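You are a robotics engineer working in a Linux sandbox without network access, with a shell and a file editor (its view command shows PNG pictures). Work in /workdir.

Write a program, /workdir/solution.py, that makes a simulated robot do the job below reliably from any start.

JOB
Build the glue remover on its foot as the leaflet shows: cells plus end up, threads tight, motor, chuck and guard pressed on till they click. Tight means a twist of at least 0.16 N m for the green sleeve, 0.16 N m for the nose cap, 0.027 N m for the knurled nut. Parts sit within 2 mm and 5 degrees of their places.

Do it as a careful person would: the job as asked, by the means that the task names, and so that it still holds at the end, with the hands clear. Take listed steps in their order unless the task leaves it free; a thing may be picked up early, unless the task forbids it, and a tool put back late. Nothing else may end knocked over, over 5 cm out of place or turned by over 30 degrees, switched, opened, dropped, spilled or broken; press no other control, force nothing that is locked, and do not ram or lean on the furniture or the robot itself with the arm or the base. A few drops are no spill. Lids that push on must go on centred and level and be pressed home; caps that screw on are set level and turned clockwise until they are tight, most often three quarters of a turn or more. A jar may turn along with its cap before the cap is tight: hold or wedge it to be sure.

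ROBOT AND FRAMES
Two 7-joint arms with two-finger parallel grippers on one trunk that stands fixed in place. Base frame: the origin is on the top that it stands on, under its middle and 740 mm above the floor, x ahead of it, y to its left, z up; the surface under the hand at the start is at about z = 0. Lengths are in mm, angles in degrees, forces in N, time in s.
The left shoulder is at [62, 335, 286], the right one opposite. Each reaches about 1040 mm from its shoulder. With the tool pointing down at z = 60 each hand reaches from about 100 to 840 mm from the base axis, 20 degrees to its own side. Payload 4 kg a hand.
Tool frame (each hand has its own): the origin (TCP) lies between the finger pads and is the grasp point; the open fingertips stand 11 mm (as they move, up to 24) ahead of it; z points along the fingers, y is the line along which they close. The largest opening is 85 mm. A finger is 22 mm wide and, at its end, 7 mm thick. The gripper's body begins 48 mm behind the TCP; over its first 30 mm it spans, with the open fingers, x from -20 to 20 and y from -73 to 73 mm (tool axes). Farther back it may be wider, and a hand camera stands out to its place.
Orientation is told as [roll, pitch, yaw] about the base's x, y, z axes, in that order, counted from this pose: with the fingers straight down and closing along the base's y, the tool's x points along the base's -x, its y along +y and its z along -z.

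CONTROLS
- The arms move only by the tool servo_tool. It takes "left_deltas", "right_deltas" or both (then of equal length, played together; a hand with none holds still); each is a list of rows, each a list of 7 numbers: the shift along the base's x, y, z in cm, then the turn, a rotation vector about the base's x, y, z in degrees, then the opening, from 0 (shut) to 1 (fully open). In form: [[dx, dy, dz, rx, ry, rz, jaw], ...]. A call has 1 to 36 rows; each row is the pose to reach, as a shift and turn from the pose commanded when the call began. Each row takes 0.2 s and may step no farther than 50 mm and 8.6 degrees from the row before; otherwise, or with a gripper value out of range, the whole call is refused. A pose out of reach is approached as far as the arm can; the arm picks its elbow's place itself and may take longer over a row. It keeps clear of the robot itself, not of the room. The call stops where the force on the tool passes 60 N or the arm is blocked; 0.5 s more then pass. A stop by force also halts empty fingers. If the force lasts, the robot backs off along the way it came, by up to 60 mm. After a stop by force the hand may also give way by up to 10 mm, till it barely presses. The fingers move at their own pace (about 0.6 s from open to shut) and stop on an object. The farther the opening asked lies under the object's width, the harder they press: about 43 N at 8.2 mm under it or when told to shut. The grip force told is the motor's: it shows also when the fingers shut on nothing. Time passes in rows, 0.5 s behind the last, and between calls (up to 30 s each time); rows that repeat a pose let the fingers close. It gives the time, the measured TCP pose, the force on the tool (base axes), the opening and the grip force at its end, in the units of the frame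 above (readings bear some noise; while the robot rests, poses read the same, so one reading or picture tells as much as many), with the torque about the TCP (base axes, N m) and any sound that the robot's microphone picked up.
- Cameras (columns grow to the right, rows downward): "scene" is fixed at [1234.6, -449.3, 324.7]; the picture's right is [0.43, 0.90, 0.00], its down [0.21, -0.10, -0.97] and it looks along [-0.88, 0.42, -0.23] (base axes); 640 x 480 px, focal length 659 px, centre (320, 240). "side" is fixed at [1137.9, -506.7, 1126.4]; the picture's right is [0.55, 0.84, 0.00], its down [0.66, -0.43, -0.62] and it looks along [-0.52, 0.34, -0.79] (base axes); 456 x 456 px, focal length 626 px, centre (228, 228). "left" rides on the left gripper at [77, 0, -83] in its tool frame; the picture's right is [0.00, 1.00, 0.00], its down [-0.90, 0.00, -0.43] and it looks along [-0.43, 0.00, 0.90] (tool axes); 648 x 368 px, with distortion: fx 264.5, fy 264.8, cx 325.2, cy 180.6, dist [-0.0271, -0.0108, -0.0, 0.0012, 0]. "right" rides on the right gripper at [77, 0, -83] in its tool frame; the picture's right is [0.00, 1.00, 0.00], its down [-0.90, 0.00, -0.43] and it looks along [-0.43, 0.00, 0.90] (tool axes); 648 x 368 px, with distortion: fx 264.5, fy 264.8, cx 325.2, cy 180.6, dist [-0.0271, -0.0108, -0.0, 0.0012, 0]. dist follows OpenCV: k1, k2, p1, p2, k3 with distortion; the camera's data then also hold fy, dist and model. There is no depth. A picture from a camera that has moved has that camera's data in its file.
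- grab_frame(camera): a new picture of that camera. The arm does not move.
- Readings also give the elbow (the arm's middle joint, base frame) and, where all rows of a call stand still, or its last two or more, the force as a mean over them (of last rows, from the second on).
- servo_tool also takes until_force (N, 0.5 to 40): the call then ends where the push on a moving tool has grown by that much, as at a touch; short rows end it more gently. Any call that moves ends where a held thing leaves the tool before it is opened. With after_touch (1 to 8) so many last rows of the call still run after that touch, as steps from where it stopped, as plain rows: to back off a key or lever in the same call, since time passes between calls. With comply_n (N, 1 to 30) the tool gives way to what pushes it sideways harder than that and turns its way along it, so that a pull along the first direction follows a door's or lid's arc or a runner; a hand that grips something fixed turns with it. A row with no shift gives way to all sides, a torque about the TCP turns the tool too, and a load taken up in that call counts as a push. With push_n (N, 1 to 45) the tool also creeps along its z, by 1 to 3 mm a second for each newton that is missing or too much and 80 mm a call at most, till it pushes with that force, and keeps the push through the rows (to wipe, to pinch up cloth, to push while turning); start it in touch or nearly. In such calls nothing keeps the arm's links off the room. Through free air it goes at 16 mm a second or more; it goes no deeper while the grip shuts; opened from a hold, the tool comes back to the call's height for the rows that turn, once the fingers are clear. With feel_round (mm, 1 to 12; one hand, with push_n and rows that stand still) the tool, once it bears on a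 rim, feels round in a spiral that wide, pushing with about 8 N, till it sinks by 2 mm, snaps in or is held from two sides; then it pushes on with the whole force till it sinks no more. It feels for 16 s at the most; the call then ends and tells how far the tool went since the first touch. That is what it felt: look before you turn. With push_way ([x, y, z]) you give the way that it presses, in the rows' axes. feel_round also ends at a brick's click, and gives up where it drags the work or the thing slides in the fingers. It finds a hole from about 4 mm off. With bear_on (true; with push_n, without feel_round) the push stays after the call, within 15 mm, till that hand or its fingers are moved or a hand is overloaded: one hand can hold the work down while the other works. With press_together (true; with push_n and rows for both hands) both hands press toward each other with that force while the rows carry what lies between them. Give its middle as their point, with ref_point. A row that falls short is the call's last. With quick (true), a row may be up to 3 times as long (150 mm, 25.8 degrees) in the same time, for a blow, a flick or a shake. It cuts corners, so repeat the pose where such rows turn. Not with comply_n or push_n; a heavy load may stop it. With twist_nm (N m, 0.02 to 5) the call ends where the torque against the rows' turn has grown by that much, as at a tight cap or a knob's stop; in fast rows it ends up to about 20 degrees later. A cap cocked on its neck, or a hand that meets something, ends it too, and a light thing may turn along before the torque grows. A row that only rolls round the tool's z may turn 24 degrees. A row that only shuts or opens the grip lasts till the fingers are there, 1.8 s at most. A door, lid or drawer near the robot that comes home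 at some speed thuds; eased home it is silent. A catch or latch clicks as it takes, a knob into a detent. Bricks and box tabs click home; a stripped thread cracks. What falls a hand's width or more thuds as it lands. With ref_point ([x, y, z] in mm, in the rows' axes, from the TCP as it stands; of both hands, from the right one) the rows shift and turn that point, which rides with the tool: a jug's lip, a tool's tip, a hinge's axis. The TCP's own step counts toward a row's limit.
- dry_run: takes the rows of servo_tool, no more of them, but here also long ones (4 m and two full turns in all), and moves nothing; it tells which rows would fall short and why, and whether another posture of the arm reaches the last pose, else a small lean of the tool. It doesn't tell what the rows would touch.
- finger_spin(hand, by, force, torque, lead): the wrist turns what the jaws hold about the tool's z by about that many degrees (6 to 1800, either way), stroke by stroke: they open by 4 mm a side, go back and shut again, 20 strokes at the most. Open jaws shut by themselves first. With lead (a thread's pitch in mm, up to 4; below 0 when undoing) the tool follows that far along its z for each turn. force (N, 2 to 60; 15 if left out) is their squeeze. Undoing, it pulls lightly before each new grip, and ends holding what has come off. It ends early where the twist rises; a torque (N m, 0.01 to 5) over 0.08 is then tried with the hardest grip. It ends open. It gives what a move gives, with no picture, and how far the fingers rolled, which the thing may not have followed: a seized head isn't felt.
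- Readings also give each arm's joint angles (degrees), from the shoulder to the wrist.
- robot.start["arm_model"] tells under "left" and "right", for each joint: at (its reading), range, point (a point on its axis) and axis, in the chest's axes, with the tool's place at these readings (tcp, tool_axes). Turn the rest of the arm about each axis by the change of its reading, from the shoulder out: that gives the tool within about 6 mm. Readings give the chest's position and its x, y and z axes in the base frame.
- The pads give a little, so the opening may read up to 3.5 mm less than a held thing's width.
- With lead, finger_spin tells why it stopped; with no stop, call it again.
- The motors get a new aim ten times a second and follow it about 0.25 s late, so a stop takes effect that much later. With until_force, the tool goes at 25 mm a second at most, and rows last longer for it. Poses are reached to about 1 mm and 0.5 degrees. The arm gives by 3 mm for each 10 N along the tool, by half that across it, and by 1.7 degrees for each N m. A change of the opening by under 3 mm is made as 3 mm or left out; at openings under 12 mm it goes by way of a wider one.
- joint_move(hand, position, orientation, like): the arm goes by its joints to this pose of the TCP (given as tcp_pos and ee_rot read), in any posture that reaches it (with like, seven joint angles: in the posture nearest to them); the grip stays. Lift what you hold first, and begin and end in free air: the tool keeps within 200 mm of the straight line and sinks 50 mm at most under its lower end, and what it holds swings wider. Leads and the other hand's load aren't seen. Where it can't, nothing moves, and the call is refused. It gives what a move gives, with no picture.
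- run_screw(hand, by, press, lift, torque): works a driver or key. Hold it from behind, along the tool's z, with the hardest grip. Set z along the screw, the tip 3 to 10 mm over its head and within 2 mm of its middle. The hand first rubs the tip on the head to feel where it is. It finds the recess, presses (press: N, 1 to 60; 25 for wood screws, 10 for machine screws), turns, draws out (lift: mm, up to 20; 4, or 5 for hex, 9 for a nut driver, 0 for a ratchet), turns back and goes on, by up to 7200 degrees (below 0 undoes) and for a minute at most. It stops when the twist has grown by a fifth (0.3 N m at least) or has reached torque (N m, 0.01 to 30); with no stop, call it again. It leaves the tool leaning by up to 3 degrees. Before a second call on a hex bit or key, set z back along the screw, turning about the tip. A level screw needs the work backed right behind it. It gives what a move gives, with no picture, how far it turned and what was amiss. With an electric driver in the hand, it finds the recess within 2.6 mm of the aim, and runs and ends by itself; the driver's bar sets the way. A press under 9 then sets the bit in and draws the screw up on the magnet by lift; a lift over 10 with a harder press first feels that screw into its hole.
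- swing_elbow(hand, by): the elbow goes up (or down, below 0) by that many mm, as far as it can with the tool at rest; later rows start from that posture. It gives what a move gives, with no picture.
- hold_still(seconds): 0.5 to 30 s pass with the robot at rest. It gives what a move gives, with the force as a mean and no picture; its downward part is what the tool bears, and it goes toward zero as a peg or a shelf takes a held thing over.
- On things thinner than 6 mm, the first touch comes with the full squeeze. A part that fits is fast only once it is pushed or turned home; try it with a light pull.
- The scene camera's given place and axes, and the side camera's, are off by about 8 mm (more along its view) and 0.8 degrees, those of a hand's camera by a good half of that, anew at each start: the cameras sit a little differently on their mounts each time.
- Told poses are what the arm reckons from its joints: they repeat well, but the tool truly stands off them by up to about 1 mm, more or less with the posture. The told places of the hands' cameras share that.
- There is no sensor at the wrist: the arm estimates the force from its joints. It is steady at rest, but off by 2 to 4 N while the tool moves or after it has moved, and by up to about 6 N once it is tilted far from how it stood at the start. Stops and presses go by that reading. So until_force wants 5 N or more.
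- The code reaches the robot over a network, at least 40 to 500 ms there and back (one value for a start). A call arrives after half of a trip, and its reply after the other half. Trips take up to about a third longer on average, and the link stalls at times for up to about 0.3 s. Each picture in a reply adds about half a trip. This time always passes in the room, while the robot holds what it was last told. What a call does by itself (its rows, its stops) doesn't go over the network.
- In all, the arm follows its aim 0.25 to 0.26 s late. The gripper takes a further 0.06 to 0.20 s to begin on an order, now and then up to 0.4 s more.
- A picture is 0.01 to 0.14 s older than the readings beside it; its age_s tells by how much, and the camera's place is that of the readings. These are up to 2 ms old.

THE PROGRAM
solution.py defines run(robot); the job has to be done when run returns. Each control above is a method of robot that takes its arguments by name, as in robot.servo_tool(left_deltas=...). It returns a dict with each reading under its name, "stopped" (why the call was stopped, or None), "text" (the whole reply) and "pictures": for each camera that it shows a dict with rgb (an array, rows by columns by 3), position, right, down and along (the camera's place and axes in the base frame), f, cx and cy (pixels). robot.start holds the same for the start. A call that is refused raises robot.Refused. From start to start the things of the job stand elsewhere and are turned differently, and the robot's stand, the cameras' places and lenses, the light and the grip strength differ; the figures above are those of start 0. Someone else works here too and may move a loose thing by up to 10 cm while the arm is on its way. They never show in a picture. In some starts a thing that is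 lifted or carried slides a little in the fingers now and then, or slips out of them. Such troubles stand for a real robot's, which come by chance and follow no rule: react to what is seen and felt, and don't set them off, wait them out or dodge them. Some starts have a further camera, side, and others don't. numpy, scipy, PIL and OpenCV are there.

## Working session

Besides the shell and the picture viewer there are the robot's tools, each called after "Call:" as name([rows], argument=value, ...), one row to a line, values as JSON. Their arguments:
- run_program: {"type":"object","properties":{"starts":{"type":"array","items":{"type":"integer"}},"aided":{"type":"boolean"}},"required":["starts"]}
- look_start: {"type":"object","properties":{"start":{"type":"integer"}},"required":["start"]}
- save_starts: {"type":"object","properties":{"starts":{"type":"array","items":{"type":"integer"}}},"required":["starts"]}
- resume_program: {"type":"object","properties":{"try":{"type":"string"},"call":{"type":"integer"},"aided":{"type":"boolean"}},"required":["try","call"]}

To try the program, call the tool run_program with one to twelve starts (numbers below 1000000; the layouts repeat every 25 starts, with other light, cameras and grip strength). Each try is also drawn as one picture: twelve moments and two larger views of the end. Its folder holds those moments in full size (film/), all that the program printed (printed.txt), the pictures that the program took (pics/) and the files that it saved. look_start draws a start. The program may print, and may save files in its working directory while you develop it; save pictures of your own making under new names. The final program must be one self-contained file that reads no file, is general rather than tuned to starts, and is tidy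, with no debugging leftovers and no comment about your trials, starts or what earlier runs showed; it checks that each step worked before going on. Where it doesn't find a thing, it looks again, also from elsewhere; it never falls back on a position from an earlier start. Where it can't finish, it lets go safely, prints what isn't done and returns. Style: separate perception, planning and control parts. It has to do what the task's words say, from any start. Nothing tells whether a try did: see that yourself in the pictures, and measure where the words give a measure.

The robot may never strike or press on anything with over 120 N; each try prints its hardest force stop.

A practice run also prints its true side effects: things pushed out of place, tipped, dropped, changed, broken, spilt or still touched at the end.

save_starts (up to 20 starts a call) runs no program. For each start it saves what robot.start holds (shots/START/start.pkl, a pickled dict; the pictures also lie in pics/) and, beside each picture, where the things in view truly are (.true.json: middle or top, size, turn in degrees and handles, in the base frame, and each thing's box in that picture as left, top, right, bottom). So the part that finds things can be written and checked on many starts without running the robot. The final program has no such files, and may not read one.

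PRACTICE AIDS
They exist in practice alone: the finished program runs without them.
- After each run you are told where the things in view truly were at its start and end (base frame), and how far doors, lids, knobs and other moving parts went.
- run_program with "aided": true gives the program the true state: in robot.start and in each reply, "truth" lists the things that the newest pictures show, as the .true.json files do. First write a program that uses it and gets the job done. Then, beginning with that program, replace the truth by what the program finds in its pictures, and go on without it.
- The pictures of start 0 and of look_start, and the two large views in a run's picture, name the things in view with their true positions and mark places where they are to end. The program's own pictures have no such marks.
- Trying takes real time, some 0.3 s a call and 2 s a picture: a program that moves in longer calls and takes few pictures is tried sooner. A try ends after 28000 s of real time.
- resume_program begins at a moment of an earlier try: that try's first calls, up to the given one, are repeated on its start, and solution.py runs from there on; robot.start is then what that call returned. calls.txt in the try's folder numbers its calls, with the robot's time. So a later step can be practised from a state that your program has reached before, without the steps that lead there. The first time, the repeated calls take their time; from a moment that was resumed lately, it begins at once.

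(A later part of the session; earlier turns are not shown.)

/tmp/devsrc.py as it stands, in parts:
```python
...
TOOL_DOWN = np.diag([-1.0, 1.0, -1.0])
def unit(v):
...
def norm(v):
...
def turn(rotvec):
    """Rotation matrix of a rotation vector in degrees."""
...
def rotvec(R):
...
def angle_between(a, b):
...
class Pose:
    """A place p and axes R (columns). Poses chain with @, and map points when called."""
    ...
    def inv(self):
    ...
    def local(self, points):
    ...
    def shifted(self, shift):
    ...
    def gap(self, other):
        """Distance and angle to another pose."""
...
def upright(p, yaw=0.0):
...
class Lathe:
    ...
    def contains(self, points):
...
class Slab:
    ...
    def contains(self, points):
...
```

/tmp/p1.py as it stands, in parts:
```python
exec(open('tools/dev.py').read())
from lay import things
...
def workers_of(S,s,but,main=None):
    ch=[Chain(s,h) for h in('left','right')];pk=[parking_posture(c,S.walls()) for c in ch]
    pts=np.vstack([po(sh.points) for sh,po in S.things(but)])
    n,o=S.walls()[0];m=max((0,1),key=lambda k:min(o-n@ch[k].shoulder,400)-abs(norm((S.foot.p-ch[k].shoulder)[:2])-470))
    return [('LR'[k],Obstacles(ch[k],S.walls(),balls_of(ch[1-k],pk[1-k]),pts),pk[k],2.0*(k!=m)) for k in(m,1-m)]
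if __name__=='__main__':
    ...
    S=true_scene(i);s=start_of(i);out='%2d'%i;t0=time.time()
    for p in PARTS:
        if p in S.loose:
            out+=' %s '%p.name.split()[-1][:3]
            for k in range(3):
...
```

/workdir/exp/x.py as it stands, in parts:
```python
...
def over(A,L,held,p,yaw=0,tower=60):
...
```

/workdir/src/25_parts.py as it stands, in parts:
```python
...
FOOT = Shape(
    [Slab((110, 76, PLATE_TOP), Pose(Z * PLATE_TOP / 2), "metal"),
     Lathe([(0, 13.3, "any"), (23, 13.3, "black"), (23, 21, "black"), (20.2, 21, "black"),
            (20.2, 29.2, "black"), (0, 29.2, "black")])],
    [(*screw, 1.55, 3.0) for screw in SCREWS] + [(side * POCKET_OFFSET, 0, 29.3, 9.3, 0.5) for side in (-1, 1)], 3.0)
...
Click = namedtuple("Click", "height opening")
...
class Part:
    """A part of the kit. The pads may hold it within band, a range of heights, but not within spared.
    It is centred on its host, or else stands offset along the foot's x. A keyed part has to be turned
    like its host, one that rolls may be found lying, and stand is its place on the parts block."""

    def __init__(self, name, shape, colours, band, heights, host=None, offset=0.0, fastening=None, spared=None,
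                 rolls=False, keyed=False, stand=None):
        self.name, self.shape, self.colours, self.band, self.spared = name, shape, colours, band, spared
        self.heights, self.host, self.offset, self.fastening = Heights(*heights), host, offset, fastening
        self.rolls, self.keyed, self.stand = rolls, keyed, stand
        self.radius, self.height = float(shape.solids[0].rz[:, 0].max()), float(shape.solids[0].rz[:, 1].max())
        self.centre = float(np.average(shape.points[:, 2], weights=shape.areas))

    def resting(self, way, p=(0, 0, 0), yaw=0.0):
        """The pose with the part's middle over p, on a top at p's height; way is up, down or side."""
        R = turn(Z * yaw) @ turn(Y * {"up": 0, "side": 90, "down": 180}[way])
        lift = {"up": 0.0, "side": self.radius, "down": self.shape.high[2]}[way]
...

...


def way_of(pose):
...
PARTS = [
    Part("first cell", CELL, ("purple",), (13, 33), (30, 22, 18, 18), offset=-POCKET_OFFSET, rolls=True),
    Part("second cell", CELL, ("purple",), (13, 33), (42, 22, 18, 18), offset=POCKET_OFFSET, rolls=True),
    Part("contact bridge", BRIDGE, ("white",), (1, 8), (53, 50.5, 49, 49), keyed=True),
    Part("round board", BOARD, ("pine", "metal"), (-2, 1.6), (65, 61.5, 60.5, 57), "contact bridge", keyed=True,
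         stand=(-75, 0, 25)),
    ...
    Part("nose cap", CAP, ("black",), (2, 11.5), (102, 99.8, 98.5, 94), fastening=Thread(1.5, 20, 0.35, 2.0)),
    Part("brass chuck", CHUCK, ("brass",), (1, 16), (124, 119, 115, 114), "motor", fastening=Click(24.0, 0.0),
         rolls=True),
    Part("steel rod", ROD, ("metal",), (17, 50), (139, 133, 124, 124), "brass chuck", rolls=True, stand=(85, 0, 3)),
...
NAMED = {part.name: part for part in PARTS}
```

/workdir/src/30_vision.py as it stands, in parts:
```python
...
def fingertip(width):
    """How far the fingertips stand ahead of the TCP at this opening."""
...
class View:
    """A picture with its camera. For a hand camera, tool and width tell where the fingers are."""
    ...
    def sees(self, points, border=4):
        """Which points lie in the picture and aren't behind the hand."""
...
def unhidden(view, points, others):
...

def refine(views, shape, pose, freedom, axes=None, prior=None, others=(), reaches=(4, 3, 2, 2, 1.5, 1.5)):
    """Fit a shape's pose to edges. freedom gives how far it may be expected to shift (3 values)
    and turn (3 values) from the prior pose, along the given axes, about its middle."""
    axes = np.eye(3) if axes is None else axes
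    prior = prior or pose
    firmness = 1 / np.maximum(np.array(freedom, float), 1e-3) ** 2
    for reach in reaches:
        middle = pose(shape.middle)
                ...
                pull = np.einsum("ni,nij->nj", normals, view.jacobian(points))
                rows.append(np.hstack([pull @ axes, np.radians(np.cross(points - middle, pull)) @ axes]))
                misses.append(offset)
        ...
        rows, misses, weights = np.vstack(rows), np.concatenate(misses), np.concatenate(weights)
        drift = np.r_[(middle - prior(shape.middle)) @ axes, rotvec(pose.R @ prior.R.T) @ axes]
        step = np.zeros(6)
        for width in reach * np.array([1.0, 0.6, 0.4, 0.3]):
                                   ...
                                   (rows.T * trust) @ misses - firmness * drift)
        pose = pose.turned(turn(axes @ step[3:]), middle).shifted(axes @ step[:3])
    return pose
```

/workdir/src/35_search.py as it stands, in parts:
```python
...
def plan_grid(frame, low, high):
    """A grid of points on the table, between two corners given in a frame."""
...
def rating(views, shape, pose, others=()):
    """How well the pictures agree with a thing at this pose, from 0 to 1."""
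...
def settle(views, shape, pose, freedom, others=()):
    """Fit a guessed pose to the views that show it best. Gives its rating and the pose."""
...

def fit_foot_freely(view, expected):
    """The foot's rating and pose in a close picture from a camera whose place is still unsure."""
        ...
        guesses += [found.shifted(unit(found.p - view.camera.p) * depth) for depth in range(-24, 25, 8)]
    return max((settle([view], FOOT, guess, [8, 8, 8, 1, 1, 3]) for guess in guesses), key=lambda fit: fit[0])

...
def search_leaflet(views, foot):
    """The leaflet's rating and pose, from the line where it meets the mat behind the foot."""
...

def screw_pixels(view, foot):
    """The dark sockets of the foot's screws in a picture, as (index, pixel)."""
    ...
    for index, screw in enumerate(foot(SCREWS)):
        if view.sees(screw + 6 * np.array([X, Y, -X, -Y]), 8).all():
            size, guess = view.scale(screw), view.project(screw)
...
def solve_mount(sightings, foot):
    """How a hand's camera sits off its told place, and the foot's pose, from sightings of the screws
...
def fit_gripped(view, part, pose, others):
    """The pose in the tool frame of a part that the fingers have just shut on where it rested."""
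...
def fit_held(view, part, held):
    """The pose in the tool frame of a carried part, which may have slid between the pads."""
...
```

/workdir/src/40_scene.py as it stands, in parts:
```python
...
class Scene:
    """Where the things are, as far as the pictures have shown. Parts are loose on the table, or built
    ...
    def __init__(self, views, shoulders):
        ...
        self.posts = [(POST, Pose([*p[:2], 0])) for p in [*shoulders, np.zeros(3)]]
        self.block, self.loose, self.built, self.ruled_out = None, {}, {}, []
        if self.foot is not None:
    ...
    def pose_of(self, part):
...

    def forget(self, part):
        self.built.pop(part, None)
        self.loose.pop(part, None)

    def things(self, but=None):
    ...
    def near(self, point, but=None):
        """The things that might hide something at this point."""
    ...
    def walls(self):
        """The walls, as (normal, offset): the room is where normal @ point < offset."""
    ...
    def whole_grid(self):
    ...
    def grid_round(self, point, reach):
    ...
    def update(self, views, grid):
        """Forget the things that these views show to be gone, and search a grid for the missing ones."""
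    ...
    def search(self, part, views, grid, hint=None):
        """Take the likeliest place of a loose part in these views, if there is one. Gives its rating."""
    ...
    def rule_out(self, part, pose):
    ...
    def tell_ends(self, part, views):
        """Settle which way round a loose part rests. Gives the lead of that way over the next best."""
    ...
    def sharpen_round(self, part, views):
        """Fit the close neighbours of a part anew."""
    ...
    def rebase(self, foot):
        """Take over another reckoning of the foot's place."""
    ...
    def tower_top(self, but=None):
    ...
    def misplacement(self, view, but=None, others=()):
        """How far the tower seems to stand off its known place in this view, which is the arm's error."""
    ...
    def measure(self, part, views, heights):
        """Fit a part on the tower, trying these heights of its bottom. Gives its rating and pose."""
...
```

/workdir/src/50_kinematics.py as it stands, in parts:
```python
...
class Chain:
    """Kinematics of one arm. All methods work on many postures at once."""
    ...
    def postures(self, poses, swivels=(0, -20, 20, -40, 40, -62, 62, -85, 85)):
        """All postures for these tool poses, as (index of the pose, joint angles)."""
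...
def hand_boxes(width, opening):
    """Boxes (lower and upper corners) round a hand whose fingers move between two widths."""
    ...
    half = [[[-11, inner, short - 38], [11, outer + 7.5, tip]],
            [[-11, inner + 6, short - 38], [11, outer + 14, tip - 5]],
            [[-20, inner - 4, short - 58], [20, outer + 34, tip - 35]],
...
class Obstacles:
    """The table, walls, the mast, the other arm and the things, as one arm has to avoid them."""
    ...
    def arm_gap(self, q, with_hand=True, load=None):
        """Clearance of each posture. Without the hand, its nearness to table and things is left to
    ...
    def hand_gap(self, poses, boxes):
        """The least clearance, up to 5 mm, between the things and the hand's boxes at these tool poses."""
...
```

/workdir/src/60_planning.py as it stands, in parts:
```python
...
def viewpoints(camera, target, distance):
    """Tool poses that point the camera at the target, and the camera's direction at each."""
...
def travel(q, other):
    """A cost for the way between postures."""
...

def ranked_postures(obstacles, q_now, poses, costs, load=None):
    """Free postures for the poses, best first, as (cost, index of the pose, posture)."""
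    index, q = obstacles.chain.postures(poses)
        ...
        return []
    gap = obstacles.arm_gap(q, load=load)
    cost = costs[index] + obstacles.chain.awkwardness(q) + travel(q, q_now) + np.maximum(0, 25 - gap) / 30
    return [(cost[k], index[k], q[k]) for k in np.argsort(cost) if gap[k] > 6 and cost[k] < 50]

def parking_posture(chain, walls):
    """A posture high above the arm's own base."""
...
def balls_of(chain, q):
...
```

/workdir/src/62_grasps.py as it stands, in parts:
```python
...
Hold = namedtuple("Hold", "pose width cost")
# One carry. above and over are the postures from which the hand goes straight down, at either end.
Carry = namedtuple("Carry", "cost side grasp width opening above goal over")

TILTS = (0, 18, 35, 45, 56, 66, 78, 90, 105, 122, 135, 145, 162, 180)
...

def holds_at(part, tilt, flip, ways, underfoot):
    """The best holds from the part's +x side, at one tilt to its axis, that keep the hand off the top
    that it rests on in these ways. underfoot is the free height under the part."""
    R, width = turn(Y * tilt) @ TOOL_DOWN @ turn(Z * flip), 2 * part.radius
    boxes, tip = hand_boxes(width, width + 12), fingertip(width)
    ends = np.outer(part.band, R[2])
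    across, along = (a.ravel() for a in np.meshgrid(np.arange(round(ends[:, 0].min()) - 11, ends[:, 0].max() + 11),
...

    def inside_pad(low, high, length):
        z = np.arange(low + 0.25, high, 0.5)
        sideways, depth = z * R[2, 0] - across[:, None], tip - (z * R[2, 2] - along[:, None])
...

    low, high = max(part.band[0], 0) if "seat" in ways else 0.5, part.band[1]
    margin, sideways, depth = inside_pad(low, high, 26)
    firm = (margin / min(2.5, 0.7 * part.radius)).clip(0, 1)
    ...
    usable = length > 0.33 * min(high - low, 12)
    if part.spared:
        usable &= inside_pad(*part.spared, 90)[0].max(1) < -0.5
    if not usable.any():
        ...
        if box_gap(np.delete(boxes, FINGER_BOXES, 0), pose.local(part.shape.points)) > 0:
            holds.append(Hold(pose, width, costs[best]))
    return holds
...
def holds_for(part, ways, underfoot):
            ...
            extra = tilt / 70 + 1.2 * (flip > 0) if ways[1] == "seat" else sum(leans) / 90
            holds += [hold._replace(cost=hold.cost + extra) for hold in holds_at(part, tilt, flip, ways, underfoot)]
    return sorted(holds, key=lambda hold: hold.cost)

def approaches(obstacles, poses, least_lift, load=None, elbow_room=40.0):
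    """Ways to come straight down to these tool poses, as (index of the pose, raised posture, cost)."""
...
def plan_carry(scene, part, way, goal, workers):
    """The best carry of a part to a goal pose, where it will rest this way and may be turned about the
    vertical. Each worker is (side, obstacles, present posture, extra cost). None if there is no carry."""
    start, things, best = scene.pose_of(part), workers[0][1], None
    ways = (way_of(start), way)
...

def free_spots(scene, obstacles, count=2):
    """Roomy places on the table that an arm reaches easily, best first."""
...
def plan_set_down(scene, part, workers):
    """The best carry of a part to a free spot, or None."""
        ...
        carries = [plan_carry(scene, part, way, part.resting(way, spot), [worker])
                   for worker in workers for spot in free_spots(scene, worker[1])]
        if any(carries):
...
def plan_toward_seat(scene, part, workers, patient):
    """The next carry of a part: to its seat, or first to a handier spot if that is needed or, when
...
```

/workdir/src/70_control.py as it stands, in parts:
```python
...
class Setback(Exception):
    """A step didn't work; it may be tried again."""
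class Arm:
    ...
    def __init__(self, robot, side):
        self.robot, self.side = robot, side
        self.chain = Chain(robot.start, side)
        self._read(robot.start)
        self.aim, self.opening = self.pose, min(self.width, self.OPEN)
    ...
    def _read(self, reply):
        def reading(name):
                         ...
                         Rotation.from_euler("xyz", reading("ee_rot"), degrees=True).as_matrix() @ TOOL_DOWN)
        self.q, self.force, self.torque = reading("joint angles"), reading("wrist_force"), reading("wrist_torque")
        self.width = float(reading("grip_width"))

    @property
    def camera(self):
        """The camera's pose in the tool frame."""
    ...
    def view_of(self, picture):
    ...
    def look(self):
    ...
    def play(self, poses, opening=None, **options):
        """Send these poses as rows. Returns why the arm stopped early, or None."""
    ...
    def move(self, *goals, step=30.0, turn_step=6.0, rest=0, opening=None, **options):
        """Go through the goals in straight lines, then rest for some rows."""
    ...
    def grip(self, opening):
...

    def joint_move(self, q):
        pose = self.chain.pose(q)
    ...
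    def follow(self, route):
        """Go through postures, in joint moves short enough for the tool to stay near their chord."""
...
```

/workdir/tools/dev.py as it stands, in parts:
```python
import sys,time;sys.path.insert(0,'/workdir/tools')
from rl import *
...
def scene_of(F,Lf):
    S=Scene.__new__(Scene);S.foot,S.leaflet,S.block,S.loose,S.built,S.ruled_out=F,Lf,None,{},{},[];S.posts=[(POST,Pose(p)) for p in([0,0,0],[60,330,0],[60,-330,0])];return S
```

View /workdir/v/a.png

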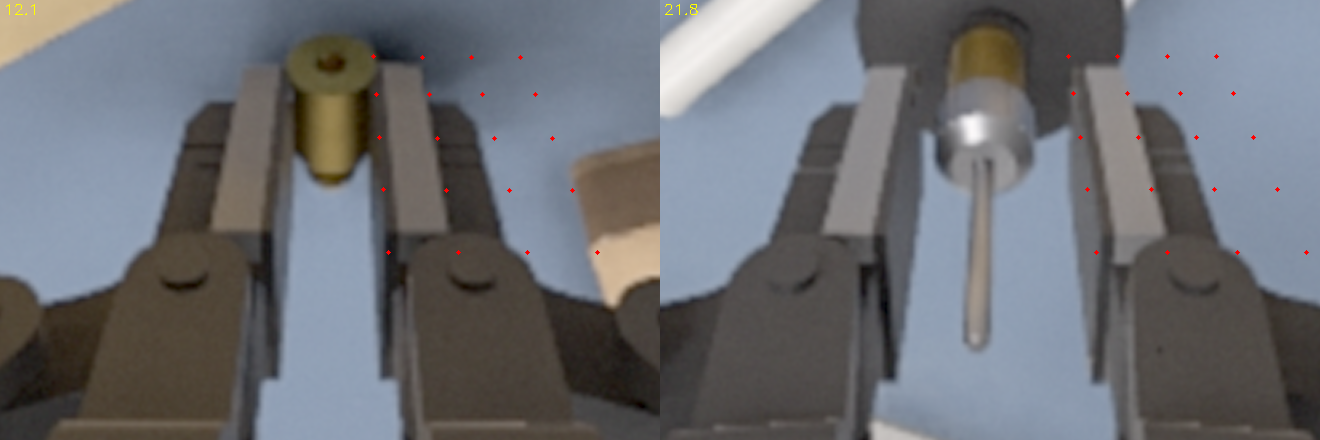

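```bash
cd /workdir; python3 - <<'E'
def sub(f,*pairs):
    s=open(f).read()
    for a,b in zip(pairs[::2],pairs[1::2]):
        assert a in s,(f,a);s=s.replace(a,b)
    open(f,'w').write(s)
sub('src/50_kinematics.py',"[[-11, inner + 6, short - 38], [11, outer + 14, tip - 5]]","[[-7.5, inner + 6, short - 38], [7.5, outer + 14, tip - 7]]")
sub('src/25_parts.py','''    """A part of the kit. The pads may hold it within band, a range of heights, but not within spared.
    It is centred''','''    """A part of the kit. The pads may hold it within band, a range of heights, but not within spared;
    in a tight spot also by its neck (heights and radius). It is centred''',
"fastening=None, spared=None,\n                 rolls=False, keyed=False, stand=None):","fastening=None, spared=None,\n                 neck=None, rolls=False, keyed=False, stand=None):",
"self.rolls, self.keyed, self.stand = rolls, keyed, stand","self.neck, self.rolls, self.keyed, self.stand = neck, rolls, keyed, stand",
'''fastening=Click(24.0, 0.0),
         rolls=True)''','''fastening=Click(24.0, 0.0),
         neck=(17, 22, 3.8), rolls=True)''')
sub('src/62_grasps.py',
'''def holds_at(part, tilt, flip, ways, underfoot):''','''def holds_at(part, tilt, flip, ways, underfoot, by_neck=False):''',
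'''    R, width = turn(Y * tilt) @ TOOL_DOWN @ turn(Z * flip), 2 * part.radius
''','''    low, high, radius = part.neck if by_neck else (max(part.band[0], 0) if "seat" in ways else 0.5, part.band[1], part.radius)
    R, width, spared = turn(Y * tilt) @ TOOL_DOWN @ turn(Z * flip), 2 * radius, (0, low) if by_neck else part.spared
''',
"ends = np.outer(part.band, R[2])","ends = np.outer([min(low, part.band[0]), high], R[2])",
'''    def inside_pad(low, high, length):
        z = np.arange(low + 0.25, high, 0.5)''','''    def inside_pad(start, end, length):
        z = np.arange(start + 0.25, end, 0.5)''',
'''    low, high = max(part.band[0], 0) if "seat" in ways else 0.5, part.band[1]
''','',
'''    if part.spared:
        usable &= inside_pad(*part.spared, 90)''','''    if spared:
        usable &= inside_pad(*spared, 90)''',
"holds.append(Hold(pose, width, costs[best]))","holds.append(Hold(pose, width, costs[best] + 0.8 * by_neck))",
'''            holds += [hold._replace(cost=hold.cost + extra) for hold in holds_at(part, tilt, flip, ways, underfoot)]
''','''            for by_neck in (False, True)[:1 + (part.neck is not None and ways == ("side", "side"))]:
                holds += [hold._replace(cost=hold.cost + extra)
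                          for hold in holds_at(part, tilt, flip, ways, underfoot, by_neck)]
''')
sub('src/30_vision.py',
'''    and turn (3 values) from the prior pose, along the given axes, about its middle."""''','''    and turn (3 values), along the given axes, about its middle. Its size may be a little off."""''',
"def refine(views, shape, pose, freedom, axes=None, prior=None, others=(),","def refine(views, shape, pose, freedom, axes=np.eye(3), others=(),",
'''    axes = np.eye(3) if axes is None else axes
    prior = prior or pose
    firmness = 1 / np.maximum(np.array(freedom, float), 1e-3) ** 2
''','''    prior, firmness = pose, 1 / np.maximum(np.r_[freedom, 0.007], 1e-3) ** 2
''',
"rows.append(np.hstack([pull @ axes, np.radians(np.cross(points - middle, pull)) @ axes]))",
"rows.append(np.c_[pull @ axes, np.radians(np.cross(points - middle, pull)) @ axes,\n                                  (pull * (points - middle)).sum(1)])",
"rotvec(pose.R @ prior.R.T) @ axes]\n        step = np.zeros(6)","rotvec(pose.R @ prior.R.T) @ axes, 0]\n        step = np.zeros(7)",
"turn(axes @ step[3:])","turn(axes @ step[3:6])")
sub('src/70_control.py',
'''        self.chain = Chain(robot.start, side)
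''','''        self.chain, self.snapped = Chain(robot.start, side), False
''',
'''        self.q, self.force, self.torque = reading("joint angles"), reading("wrist_force"), reading("wrist_torque")
        self.width = float(reading("grip_width"))
''','''        self.q, self.force, self.width = reading("joint angles"), reading("wrist_force"), float(reading("grip_width"))
        self.snapped |= any(sound in str(reply.get("heard")) for sound in ("snap", "click"))
''',
'''    def joint_move(self, q):''','''    def sink(self, depth, step, force):
        """Go straight down, in rows of this length, until the tool touches. Tells whether it did."""
        return self.move(self.aim.shifted(-Z * depth), step=step, until_force=force) is not None

    def align(self, point, target):
        """Correct the aim until a point in the tool frame stands over the target."""
        for _ in range(3):
            miss = (target - self.pose(point)) * [1, 1, 0]
            if norm(miss) < 0.35:
                break
            self.play([self.aim.shifted(0.8 * miss)] * 2)

    def push(self, force, poses=None, **options):
        """Press straight down with a force, while going through these poses."""
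        self.play(poses or [self.aim] * 6, push_n=float(np.clip(force, 2, 45)), push_way=[0, 0, -1], **options)

    def spin(self, by, thread):
        """Turn what is between the fingers. Gives how far they rolled and whether it is tight."""
        self._read(self.robot.finger_spin(hand=self.side, by=by, force=thread.squeeze, torque=thread.torque,
                                          lead=float(np.copysign(thread.pitch, by))))
        self.aim, self.opening = self.pose, min(self.width, self.OPEN)
        return float(self.reply.get("fingers rolled", 0.0)), "torque asked" in str(self.reply["stopped"])

    def joint_move(self, q):''')
E
cat > src/80_looking.py <<'E'
# ======================================================================================
# Control: both arms, getting about and looking
# ======================================================================================

class Crew:
    """The two arms. One works at a time, while the other is parked."""

    SURVEY = [(-280, -130), (0, -130), (280, -130), (280, 110), (0, 110), (-280, 110)]
    OUTSKIRTS = [(x, y) for x in (-520, -330, -110, 110, 330, 520) for y in (-260, -30, 200)]

    def __init__(self, robot):
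        self.arms = {side: Arm(robot, side) for side in ("left", "right")}
        views = [arm.view_of(robot.start["pictures"][side]) for side, arm in self.arms.items()]
        self.scene = Scene([View(robot.start["pictures"]["scene"]), *views],
                           [arm.chain.shoulder for arm in self.arms.values()])
        if self.scene.foot is None:
            raise Setback("the foot is not in sight")
        self.parking = {arm: parking_posture(arm.chain, self.scene.walls()) for arm in self.arms.values()}
        self.arm = self.main = max(self.arms.values(), key=self._elbow_room)

    def _elbow_room(self, arm):
        normal, offset = self.scene.walls()[0]
        shoulder = arm.chain.shoulder
        return min(offset - normal @ shoulder, 400) - abs(norm((self.scene.foot.p - shoulder)[:2]) - 470)

    def other(self, arm):
        return self.arms["left" if arm.side == "right" else "right"]

    # ---- getting about

    def obstacles(self, arm, but=None, parked=True):
        other = self.other(arm)
        points = [pose(shape.points) for shape, pose in self.scene.things(but)]
        if not self.scene.loose and self.scene.block is None:
            points.append(plan_grid(self.scene.foot, (-400, -300), (400, 300))[::8, ::8].reshape(-1, 3) + Z * 50)
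        return Obstacles(arm.chain, self.scene.walls(), balls_of(other.chain, self.parking[other] if parked else other.q),
                         np.vstack(points))

    def workers(self, but=None):
        """Both arms as the planner needs them; a change of arms costs extra."""
        return [Worker(arm.side, self.obstacles(arm, but), arm.q, 1.5 * (arm is not self.main) + 0.5 * (arm is not self.arm))
                for arm in (self.main, self.other(self.main))]

    def rise(self, load=None):
        """Lift the hand straight up until it is clear of the things."""
        arm, obstacles = self.arm, self.obstacles(self.arm)
        for _ in range(6):
            if obstacles.arm_gap(arm.q, load=load)[0] >= min(5.0, obstacles.arm_gap(arm.q, with_hand=False)[0]):
                break
            arm.move(arm.aim.shifted(Z * 35), step=12)

    def go(self, postures, load=None):
        """Move to the first of these postures that there is a way to."""
        self.rise(load)
        obstacles = self.obstacles(self.arm, parked=False)
        for q in postures[:5]:
            route = obstacles.route(self.arm.q, q, load)
            if route is not None:
                return self.arm.follow(route)
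        raise Setback("the %s arm finds no way there" % self.arm.side)

    def park(self, arm):
        if np.abs(arm.q - self.parking[arm])[:6].max() > 8:
            working, self.arm = self.arm, arm
            self.go([np.r_[self.parking[arm][:6], arm.q[6].clip(-120, 120)]])
            self.arm = working

    def use(self, side):
        """Make this the working arm, and give it."""
        arm = self.arms[side]
        self.park(self.other(arm))
        self.arm = arm
        if arm.foot is None:
            self.calibrate(arm)
        self.scene.rebase(arm.foot)
        return arm

    # ---- looking

    def view_options(self, arm, target, distance, slant, earlier=(), but=None, along=None):
        """Ranked postures for a clear view of the target, unlike the earlier ones, best along a line."""
        options = []
        for stretch in (1.0, 1.25, 1.6):
            poses, directions = viewpoints(arm.camera, target, distance * stretch)
            costs = np.abs(np.degrees(np.arccos(-directions[:, 2].clip(-1, 1))) - slant) / 30 + 3 * (stretch - 1)
            for view in earlier:
                costs += 3 * np.maximum(0, 1 - norm(directions - unit(target - view.camera.p)) / 0.75)
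            if along is not None:
                costs += 2 * np.maximum(0, 0.5 - np.abs(directions @ along))
            sight = target - directions[:, None] * np.linspace(12, distance, 30)[:, None]
            for shape, pose in self.scene.things(but):
                costs += 4 * shape.contains(pose.local(sight)).any(1)
            options += ranked_postures(self.obstacles(arm), arm.q, poses, costs)
            if options and min(cost for cost, _ in options) < 2.5:
                break
        return sorted(options, key=lambda option: option[0])

    def observe(self, *aim, **details):
        """A picture as view_options describes it, by the working arm if that can get a good one."""
        options = self.view_options(self.arm, *aim, **details)
        if self.arm.foot is not None and (not options or options[0][0] > 4):
            other = self.other(self.arm)
            others = self.view_options(other, *aim, **details)
            if others and (not options or others[0][0] + (0.5 if other is self.main else 2.5) < options[0][0]):
                self.use(other.side)
                options = self.view_options(self.arm, *aim, **details)
        if self.arm.opening < 60:
            self.rise()
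            self.arm.grip(Arm.OPEN)
        self.go([q for _, q in options])
        return self.arm.look()

    def calibrate(self, arm):
        """Learn how the camera sits on the hand and where the foot is, from the foot's screws."""
        scene, views, sightings = self.scene, [], []
        for count, (distance, slant) in enumerate([(300, 0), (185, 25), (185, 25), (185, 25), (185, 42), (185, 25)] * 2):
            view = self.observe(scene.foot(Z * 32), distance, slant, views[1:][-2:])
            views.append(view)
            tower = scene.tower()[1:]
            score, seen = fit_foot_freely(view, scene.foot, tower)
            if score < 0.4:
                continue
            sightings += [(view, index, pixel) for index, pixel in screw_pixels(view, seen, tower)]
            if len(sightings) >= 3:
                arm.mount, foot, miss = solve_mount(sightings, scene.foot)
                view.camera = view.told @ arm.mount
                if self.other(arm).foot is None:
                    scene.foot = foot
                if count >= 5 and len(sightings) >= 18 and miss < 0.6:
                    arm.foot = foot
                    return
        raise Setback("the %s camera could not be checked against the foot" % arm.side)

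    def overviews(self, places, distance, slant):
        """Pictures of these places on the table, as far as the arms can get them."""
        for place in places:
            try:
                yield place, self.observe(place, distance, slant)
            except Setback as setback:
                print("No picture of one place:", setback)

    def survey(self):
        """Look over the whole table."""
        scene = self.scene
        views = [view for _, view in self.overviews([scene.foot([x, y, 0]) for x, y in self.SURVEY], 330, 0)]
        score, leaflet = search_leaflet(views, scene.foot)
        if score > 0.7:
            scene.leaflet = leaflet
        scene.update(views, scene.whole_grid())

    def examine(self, part):
        """Look closely at a loose part, until its pose is sure. Tells whether it was there."""
        scene, views = self.scene, []
        for _ in range(7):
            believed = scene.loose[part]
            target, along = believed(part.shape.middle), believed.axis if way_of(believed) == "side" else None
            views.append(self.observe(target, 165, 25 if along is None and len(views) < 2 else 42, views, part, along))
            if len(views) < 2:
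                continue
            scene.forget(part)
            if scene.search(part, views, scene.grid_round(target, 70), believed) > scene.SURE:
                if scene.tell_ends(part, views) > 0.06 or len(views) >= 4:
                    scene.update(views, scene.grid_round(target, 150))
                    scene.sharpen_round(part, views)
                    return part in scene.loose
            elif part not in scene.loose or len(views) >= 3:
                scene.rule_out(part, believed)
                if scene.search(part, views[-1:], scene.grid_round(target, 150)) < scene.SURE:
                    break
                views = views[-1:]
        scene.forget(part)
        return False

    def find(self, part):
        """Find a loose part and take its exact pose; search the table if it isn't where it was."""
        scene = self.scene
        if part in scene.loose and self.examine(part):
            return
        last = scene.last_seen.get(part, scene.foot.p) * [1, 1, 0]
        for places, distance, slant in (([last], 300, 0),
                                        ([scene.foot([x, y, 0]) for x, y in self.SURVEY], 300, 0),
                                        ([scene.foot([x, y, 0]) for x, y in self.OUTSKIRTS], 230, 25)):
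            for place, view in self.overviews(sorted(places, key=lambda p: norm(p - last)), distance, slant):
                scene.update([view], scene.grid_round(place, distance))
                if part in scene.loose and self.examine(part):
                    return
        scene.ruled_out.clear()
        raise Setback("the %s is nowhere to be seen" % part.name)

    def inspect(self, part):
        """Measure a part on the tower from two sides, and forget it if it isn't there."""
        scene, views, heights = self.scene, [], part.heights
        for _ in range(4):
            target = scene.built[part](Z * max(part.height - 15, part.height / 2))
            view = self.observe(target, 150 + part.shape.reach, 42, views, part)
            view.camera = view.camera.shifted(-scene.misplacement(view, part, [(part.shape, scene.built[part])]))
            views.append(view)
            if len(views) >= 2:
                score, pose = scene.measure(part, views, np.arange(heights.seat, heights.caught + 3, 2.5))
                if score > (0.1 if part.radius < 3 else 0.25):
                    scene.built[part] = pose
                    return True
        scene.forget(part)
        return False
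E
cat > src/85_handling.py <<'E'
# ======================================================================================
# Control: taking, placing and fastening parts
# ======================================================================================

class Fitter:
    """Handles one part at a time with the crew's working arm."""

    def __init__(self, crew):
        self.crew, self.scene = crew, crew.scene
        self.part = self.held = self.carry = self.origin = None

    @property
    def arm(self):
        return self.crew.arm

    @property
    def load(self):
        return np.r_[self.held(self.part.shape.middle), self.part.shape.reach]

    def _grips(self, width):
        return max(width - 4.0, 1.0) < self.arm.width < width + 2.0

    def _approach(self, tool):
        """Move down to a pose in free air."""
        stopped = self.arm.move(tool, step=5, until_force=9)
        if stopped and norm(self.arm.pose.p - tool.p) > 3:
            raise Setback("the hand was stopped on its way down: %s" % stopped)

    def take(self, part, carry):
        """Pick a part up as planned, and learn how it sits in the fingers."""
        arm, scene = self.crew.use(carry.side), self.scene
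        self.crew.go([carry.above])
        arm.grip(carry.opening[0])
        pose = scene.pose_of(part)
        others = scene.near(pose.p, part)
        self._approach((pose @ carry.grasp).shifted(Z * 22))
        view, wobble = arm.look(), 1.0 * (part.stand is not None)
        pose = refine([view], part.shape, pose, [1.2, 1.2, 0.4, wobble, wobble, 1.0 * (way_of(pose) == "side")], others=others)
        if rating([view], part.shape, pose, others) < (0.05 if part.radius < 3 else 0.17):
            raise Setback("the %s is no longer where it was" % part.name)
        tool = pose @ carry.grasp
        if carry.opening[0] < carry.width + 10:
            arm.move(tool.shifted(Z * 18))
            arm.align(np.zeros(3), tool.p)
            tool = arm.aim.shifted(Z * (tool.p - arm.pose.p)[2])
        if arm.move(tool, step=3, until_force=7):
            if arm.pose.p[2] > tool.p[2] + 2.0:
                raise Setback("the fingers met something above the %s" % part.name)
            arm.move(arm.aim.shifted(Z * 0.7))
        arm.grip(0)
        if not self._grips(carry.width):
            arm.grip(carry.opening[0])
            raise Setback("the fingers shut to %.1f mm on the %s" % (arm.width, part.name))
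        self.part, self.carry, self.origin = part, carry, (pose, part in scene.built)
        self.held = fit_gripped(arm.look(), part, pose, others)
        scene.forget(part)
        arm.move(arm.aim.shifted(Z * 8), step=2)
        arm.move(arm.aim.shifted(Z * (arm.chain.pose(carry.above).p - arm.aim.p)[2]), step=12)
        self._check_hold()

    def _check_hold(self, view=None):
        """Make sure that the part is still in the fingers, and with a picture, where."""
        if not self._grips(self.carry.width):
            part, self.part = self.part, None
            self.scene.last_seen[part] = self.arm.pose.p
            raise Setback("the %s slipped out of the fingers" % part.name)
        if view is not None:
            self.held = fit_held(view, self.part, self.held)

    def _let_go(self, opening):
        part, self.part = self.part, None
        self.arm.grip(opening)
        self.arm.move(self.arm.aim.shifted(Z * 30), step=6)
        return part

    def set_down(self, pose, over, opening, on_tower=False):
        """Put the held part down at a pose, coming from the posture over."""
        arm, part = self.arm, self.part
        self.crew.go([over], self.load)
        self._check_hold(arm.look())
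        self._approach((pose @ self.held.inv()).shifted(Z * 5))
        arm.sink(9, 1.0, 5)
        self._check_hold()
        placed = pose.shifted((arm.pose(self.held.p) - pose.p) * [1, 1, 0])
        self._let_go(opening)
        (self.scene.built if on_tower else self.scene.loose)[part] = placed

    def insert(self):
        """Bring the held part to its seat, feel it in and let go."""
        arm, scene, part, carry, heights = self.arm, self.scene, self.part, self.carry, self.part.heights
        turned = upright((0, 0, 0), carry.goal.yaw - scene.seat(part, 0).yaw)
        top = scene.tower_top()
        self.crew.go([carry.over], self.load)
        arm.snapped = False
        for _ in range(4):
            self._check_hold()
            arm.move(scene.seat(part, top + 22) @ turned @ self.held.inv(), step=8, rest=1)
            view = arm.look()
            self._check_hold(view)
            error = scene.misplacement(view, others=[(part.shape, view.tool @ self.held)])
            seat = (scene.seat(part, heights.lodged) @ turned).shifted(error)
            if self.crew.obstacles(arm).hand_gap([seat.shifted(Z * 2 - error) @ self.held.inv()],
                                                 hand_boxes(carry.width, carry.width)) <= 0:
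                raise Setback("the %s has slid too far in the fingers" % part.name)
            self._approach(seat.shifted(Z * (top + 4 - heights.lodged)) @ self.held.inv())
            if self._feel_in(seat):
                self._let_go(carry.opening[1])
                scene.built[part] = scene.seat(part, heights.lodged) @ turned
                return
        raise Setback("the %s doesn't go in" % part.name)

    def _feel_in(self, seat):
        """Lower the held part along its seat's axis, past whatever it catches on. Tells whether it got in."""
        arm, part, heights = self.arm, self.part, self.part.heights

        def height():
            self._check_hold()
            return arm.pose(self.held.p)[2] - seat.p[2] + heights.lodged

        if height() > heights.entry + 7:
            arm.align(self.held.p, seat.p)
            arm.sink(height() - heights.entry - 3, 4.0, 6)
        arm.align(self.held.p, seat.p)
        rest_force = arm.force[2]
        for _ in range(6):
            arm.sink(height() - heights.seat + 3, 1.0 if height() < heights.seat + 22 else 2.0, 6)
            touched = height()
            arm.push(rest_force + 8)
            if part.keyed and height() > max(heights.caught, touched - 1.5):
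                about = arm.pose(self.held.p)
                arm.push(rest_force + 7, [arm.aim.turned(turn(Z * angle), about) for angle in (2, 4, 2, 0, -2, -4, -2, 0, 0)])
            if height() > max(heights.caught, touched - 1.5):
                arm.push(rest_force + 9, feel_round=2.5)
            if height() < heights.caught:
                return True
            if height() > touched - 1.5:
                break
        arm.move(arm.aim.shifted(Z * (self.scene.tower_top() + 8 - height())), step=3)
        return False

    def recover(self):
        """After a setback: put back what the hand holds, and clear the hand."""
        if self.part is not None:
            try:
                self._check_hold()
                self.set_down(self.origin[0], self.carry.above, self.carry.opening[0], self.origin[1])
            except Setback as setback:
                print("While putting a part back:", setback)
        if self.part is not None:
            self.arm.sink(400, 5.0, 6)
            self.scene.last_seen[self._let_go(self.carry.opening[0])] = self.arm.pose.p
        self.crew.rise()

    def _stand_over(self, part, tips, width, opening, elbow_room):
        """Bring the upright hand to a built part, the fingertips at a height on it. Gives the tool's pose there."""
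        scene, pose = self.scene, self.scene.built[part]
        p = pose(Z * tips) + Z * fingertip(width)
        poses = [Pose(p, turn(Z * yaw) @ TOOL_DOWN) for yaw in range(0, 360, 30)]
        choice = plan_stand(poses, scene.tower_top() + 30 - p[2] + fingertip(width), self.crew.workers(), elbow_room)
        if choice is None:
            raise Setback("no arm reaches the %s from above" % part.name)
        side, index, posture = choice
        arm = self.crew.use(side)
        self.crew.go([posture])
        arm.grip(opening)
        tool = Pose(scene.built[part](Z * tips) + Z * fingertip(width), poses[index].R)
        tool = tool.shifted(scene.misplacement(arm.look()))
        self._approach(tool.shifted(Z * 5))
        arm.align(np.zeros(3), tool.p)
        return tool

    def click(self, part):
        """Press on a built part with the fingertips, ever harder, until it snaps in."""
        height, opening = part.fastening
        if self.arm.snapped:
            return
        tool = self._stand_over(part, height, opening, opening, 40)
        arm, path = self.arm, []
        arm.snapped, rest_force = False, arm.force[2]
        if not arm.sink(12, 1.0, 5) and not arm.snapped:
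            raise Setback("the fingertips didn't meet the %s" % part.name)
        while not arm.snapped and arm.force[2] - rest_force < 50 and len(path) < 24:
            path.append(arm.aim)
            if arm.play([arm.aim.shifted((tool.p - arm.pose.p) * [0.7, 0.7, 0] - Z * 2.0)] * 3):
                break
        arm.play(path[::-2] + [tool.shifted(Z * lift) for lift in (4, 15, 30)])

    def screw(self, part):
        """Run a built part down its thread and tighten it. Tells whether the torque was reached."""
        thread = part.fastening
        tool = self._stand_over(part, thread.tips, 2 * part.radius, 2 * part.radius + 12, 90)
        arm, stops = self.arm, 0
        arm.sink(arm.pose.p[2] - tool.p[2], 2.0, 8)
        for _ in range(6):
            _, tight = arm.spin(540, thread)
            stops = stops + 1 if tight else 0
            if stops == 2:
                break
        arm.move(arm.aim.shifted(Z * 30), step=6)
        return stops == 2
E
cat > src/90_job.py <<'E'
# ======================================================================================
# The job
# ======================================================================================

class Job:
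    """Builds the parts in their order, and checks each before going on."""

    SETBACKS_A_PART = 7
    TOWER_ROOM = 92.0

    def __init__(self, robot):
        self.robot, self.done = robot, []
        self.crew = Crew(robot)
        self.scene, self.fitter = self.crew.scene, Fitter(self.crew)

    def attempt(self, step, *arguments, tries):
        """Repeat a step until it passes without a setback."""
        for _ in range(tries):
            try:
                return step(*arguments)
            except (Setback, self.robot.Refused) as setback:
                print("Setback:", setback)
                self.fitter.recover()
        raise Setback("too many setbacks")

    def work(self):
        self.attempt(self.crew.use, self.crew.main.side, tries=3)
        self.attempt(self.crew.survey, tries=2)
        self.attempt(self.clear_round_foot, tries=4)
        while len(self.done) < len(PARTS):
            self.attempt(self.build_next, tries=self.SETBACKS_A_PART)

    def clear_round_foot(self):
        """Move late parts away from the foot, where the growing tower would keep the hand from them."""
        def crowds(part):
            return part in self.scene.loose and not part.stand \
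                and norm((self.scene.loose[part](part.shape.middle) - self.scene.foot.p)[:2]) < self.TOWER_ROOM

        for part in PARTS[PARTS.index(NAMED["motor"]):]:
            if crowds(part) and self.crew.examine(part) and crowds(part):
                self.move_aside(part)

    def move_aside(self, part):
        carry = plan_set_down(self.scene, part, self.crew.workers(part))
        if carry is not None:
            self.fitter.take(part, carry)
            self.fitter.set_down(carry.goal, carry.over, carry.opening[1])
        return carry is not None

    def place(self, part):
        """Bring a part to its seat, by way of a handier spot if need be."""
        for detours in range(4):
            if part not in self.scene.built:
                self.crew.find(part)
            patient = detours == 0 and part not in self.scene.built and not part.stand
            carry, to_seat = plan_toward_seat(self.scene, part, self.crew.workers(part), patient)
            if carry is None:
                self.make_room(part)
                continue
            self.fitter.take(part, carry)
            if to_seat:
                return self.fitter.insert()
            self.fitter.set_down(carry.goal, carry.over, carry.opening[1])
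        raise Setback("the %s can't be brought to its seat" % part.name)

    def make_room(self, part):
        """Move the nearest loose neighbour of a part away."""
        centre = self.scene.pose_of(part)(part.shape.middle)
        gaps = {other: norm(pose(other.shape.points) - centre).min() - part.shape.reach
                for other, pose in self.scene.loose.items() if other is not part and not other.stand}
        for other in sorted(gaps, key=gaps.get):
            if gaps[other] < 40 and self.crew.examine(other) and self.move_aside(other):
                return
        raise Setback("there is no way to take hold of the %s" % part.name)

    def sits(self, part, highest):
        """Whether a built part was seen level and centred, and no higher than this."""
        if part not in self.scene.built:
            return False
        pose, seat = self.scene.built[part], self.scene.foot @ Pose([part.offset, 0, highest])
        return pose.p[2] < seat.p[2] and norm((pose.p - seat.p)[:2]) < 2.0 and angle_between(pose.axis, Z) < 3.5

    def lodged(self, part):
        return self.sits(part, part.heights.caught + 0.7 if part.fastening else part.heights.seat + 1.2)

    def build_next(self):
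        part, crew, fitter = PARTS[len(self.done)], self.crew, self.fitter
        if not (part in self.scene.built and crew.inspect(part) and self.lodged(part)):
            self.place(part)
            if not (crew.inspect(part) and self.lodged(part)):
                raise Setback("the %s doesn't sit right" % part.name)
        if isinstance(part.fastening, Click):
            fitter.click(part)
            snapped = crew.arm.snapped
            if not (crew.inspect(part) and self.sits(part, part.heights.seat + (1.5 if snapped else 0.4))):
                raise Setback("the %s hasn't clicked home" % part.name)
        elif isinstance(part.fastening, Thread):
            tight = fitter.screw(part)
            if not (crew.inspect(part) and tight and self.sits(part, part.heights.seat + 1.0)):
                raise Setback("the %s isn't screwed down tight" % part.name)
        self.done.append(part)

    def stand_clear(self):
        self.fitter.recover()
        self.crew.arm.grip(Arm.OPEN)
        self.crew.park(self.crew.arm)


def run(robot):
    job = None
    try:
        job = Job(robot)
        job.work()
    except (Setback, robot.Refused) as setback:
        print("Giving up:", setback)
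    if job is not None:
        try:
            job.stand_clear()
        except (Setback, robot.Refused) as setback:
            print("The arm could not be parked:", setback)
    left = PARTS[len(job.done) if job else 0:]
    print("Not built: " + ", ".join(part.name for part in left) if left else "The glue remover is built.")
E
cat > tools/ed.py <<'E'
def sub(f,*pairs):
    f='/workdir/'+f;s=open(f).read()
    for a,b in zip(pairs[::2],pairs[1::2]):
        assert a in s,(f,a);s=s.replace(a,b)
    open(f,'w').write(s)
E
python3 - <<'E'
import sys;sys.path.insert(0,'/workdir/tools');from ed import sub
sub('src/62_grasps.py','''# One carry. above and over are the postures from which the hand goes straight down, at either end.
Carry = namedtuple("Carry", "cost side grasp width opening above goal over")
''','''# One carry. above and over are the postures from which the hand goes straight down, at either end,
# and opening gives the fingers' opening at either end.
Carry = namedtuple("Carry", "cost side grasp width opening above goal over")
# An arm that could do a move: what it has to avoid, its present posture and what choosing it costs.
Worker = namedtuple("Worker", "side obstacles posture extra")
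''','''    vertical. Each worker is (side, obstacles, present posture, extra cost). None if there is no carry."""
    start, things, best = scene.pose_of(part), workers[0][1], None''','''    vertical. None if there is no carry."""
    start, things, best = scene.pose_of(part), workers[0].obstacles, None''',"free_spots(scene, worker[1])","free_spots(scene, worker.obstacles)",
'''def free_spots(''','''def plan_stand(poses, lift, workers, elbow_room):
    """The best way down to one of these tool poses, as (side, index of the pose, raised posture), or None."""
    options = []
    for side, obstacles, q_now, extra in workers:
        index, raised, costs = approaches(obstacles, poses, lift, elbow_room=elbow_room)
        costs = costs + travel(raised, q_now) / 2 + np.abs(raised[:, 6]) / 250 + extra
        options += [(costs[k], side, index[k], raised[k]) for k in np.argsort(costs)[:1]]
    return min(options, key=lambda option: option[0])[1:] if options else None


def free_spots(''')
sub('src/60_planning.py','''"""Free postures for the poses, best first, as (cost, index of the pose, posture)."""''','''"""Free postures for the poses, as (cost, posture)."""''',
"def ranked_postures(obstacles, q_now, poses, costs, load=None):","def rated_postures(obstacles, q_now, poses, costs):","gap = obstacles.arm_gap(q, load=load)","gap = obstacles.arm_gap(q)",
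"[(cost[k], index[k], q[k]) for k in np.argsort(cost) if gap[k] > 6 and cost[k] < 50]","list(zip(cost[gap > 6], q[gap > 6]))")
sub('src/80_looking.py','ranked_postures','rated_postures')
sub('src/40_scene.py',"self.block, self.loose, self.built, self.ruled_out = None, {}, {}, []","self.block, self.loose, self.built, self.last_seen, self.ruled_out = None, {}, {}, {}, []",
'''    def forget(self, part):
''','''    def forget(self, part):
        if self.pose_of(part) is not None:
            self.last_seen[part] = self.pose_of(part).p
''')
sub('src/35_search.py','def fit_foot_freely(view, expected):','def fit_foot_freely(view, expected, others):','settle([view], FOOT, guess, [8, 8, 8, 1, 1, 3])','settle([view], FOOT, guess, [8, 8, 8, 1, 1, 3], others)',
'def screw_pixels(view, foot):','def screw_pixels(view, foot, others):','if view.sees(screw + 6 * np.array([X, Y, -X, -Y]), 8).all():','if unhidden(view, screw + 6 * np.array([X, Y, -X, -Y]), others).all():')
sub('tools/dev.py','S.foot,S.leaflet,S.block,S.loose,S.built,S.ruled_out=F,Lf,None,{},{},[];','S.foot,S.leaflet,S.block,S.loose,S.built,S.ruled_out,S.last_seen=F,Lf,None,{},{},[],{};')
sub('tools/p1.py',"return [('LR'[k],Obstacles(","return [Worker('LR'[k],Obstacles(",
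"    for p in PARTS:\n        if p in S.loose:\n","""    for p in PARTS[5:]:
        if p in S.loose and not p.stand and norm((S.loose[p](p.shape.middle)-S.foot.p)[:2])<92:
            c=plan_set_down(S,p,workers_of(S,s,p));out+=' [%s %s]'%(p.name.split()[-1][:3],c and '%s%.1f'%(c.side,c.cost))
            if c: S.loose[p]=c.goal
    for p in PARTS:
        if p in S.loose:
""")
E
export OMP_NUM_THREADS=1 OPENBLAS_NUM_THREADS=1; (timeout 560 python3 tools/p1.py '[6,9,13,17,7]' > /tmp/o0 2>&1 &  timeout 560 python3 tools/p1.py '[19,15,24,10,16]' > /tmp/o1 2>&1; wait); sort -n /tmp/o0 /tmp/o1
```

```text
 6 [cap R1.3] [gua R0.7] cel R0:1.7 cel R0:0.9 bri R0:1.5 boa R0:2.0 cup R0:1.6 mot R45:2.4 sle R105:1.5>R56:2.9 cap R0:1.4 chu R105e:3.7>R90:4.0 rod R18:1.1 nut R0:2.1 gua R56:2.3 28
 7 [gua R3.4] cel R0:0.4 cel R0:1.0 bri R0:1.2 boa R0:1.8 cup R18:2.8 mot R45:2.7 sle R56:3.3 cap R18:2.6 chu L90e:7.0>R90:3.9 rod R18:1.4 nut R0:2.2 gua R78:3.0 20
 9 [chu L3.4] [gua L0.7] cel L0:1.3 cel L18:2.0 bri L18:2.5 boa L0:2.0 cup L18:2.8 mot R105:3.8>L56:2.7 sle L78:3.5 cap L0:1.6 chu L90:4.1 rod L0:0.7 nut L0:2.4 gua L56:2.3 28
10 cel R0:0.5 cel R0:1.1 bri R0:1.3 boa R0:1.9 cup R0:1.7 mot R66:3.1 sle R66:3.3 cap R0:2.2 chu R90e:5.5>R90:4.4 rod R18:1.1 nut R0:2.1 gua R56:2.7 26
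13 [chu R0.6] [nut R2.5] cel R0:0.4 cel R0:0.9 bri R0:1.6 boa R0:2.0 cup R45:3.5 mot R78:3.5 sle R56:2.6 cap R0:1.6 chu R90:3.8 rod R18:1.3 nut R0:2.1 gua L90:3.1>R78:3.4 39
15 [mot L2.4] [nut L3.8] cel L0:0.7 cel L35:3.0 bri L18:2.9 boa L0:2.0 cup L0:1.7 mot L66:2.8 sle L45:4.1 cap L0:1.6 chu L90:4.1 rod L0:0.6 nut L90:4.1 gua L56:2.6 20
16 cel R0:0.6 cel R0:0.8 bri R18:2.8 boa R0:1.9 cup R0:1.9 mot R78:3.1 sle R56:2.9 cap R18:2.6 chu R90e:6.0>R90:4.2 rod R18:1.0 nut R0:2.4 gua R90:3.9 29
17 [nut R2.0] cel R0:0.4 cel R0:0.9 bri R0:1.2 boa R0:3.0 cup R0:1.9 mot R66:2.8 sle R56:3.3 cap R0:1.7 chu R90:4.0 rod R18:1.9 nut R0:2.1 gua R56:2.3 14
19 [mot R0.5] [cap R1.1] [chu R3.1] cel R0:0.5 cel R0:0.8 bri R0:1.4 boa R0:1.9 cup R0:1.5 mot R66:2.8 sle R56:2.7 cap R0:1.5 chu R90:4.2 rod R0:0.5 nut R0:2.5 gua R90f:4.1 18
24 [nut R1.5] cel R0:0.7 cel R18:1.9 bri R0:1.4 boa R0:1.8 cup L0:3.6 mot R66:3.2 sle R56:3.9 cap R0:1.8 chu R105:2.4>R90:4.0 rod R0:1.4 nut R0:2.1 gua R56:2.4 23
```

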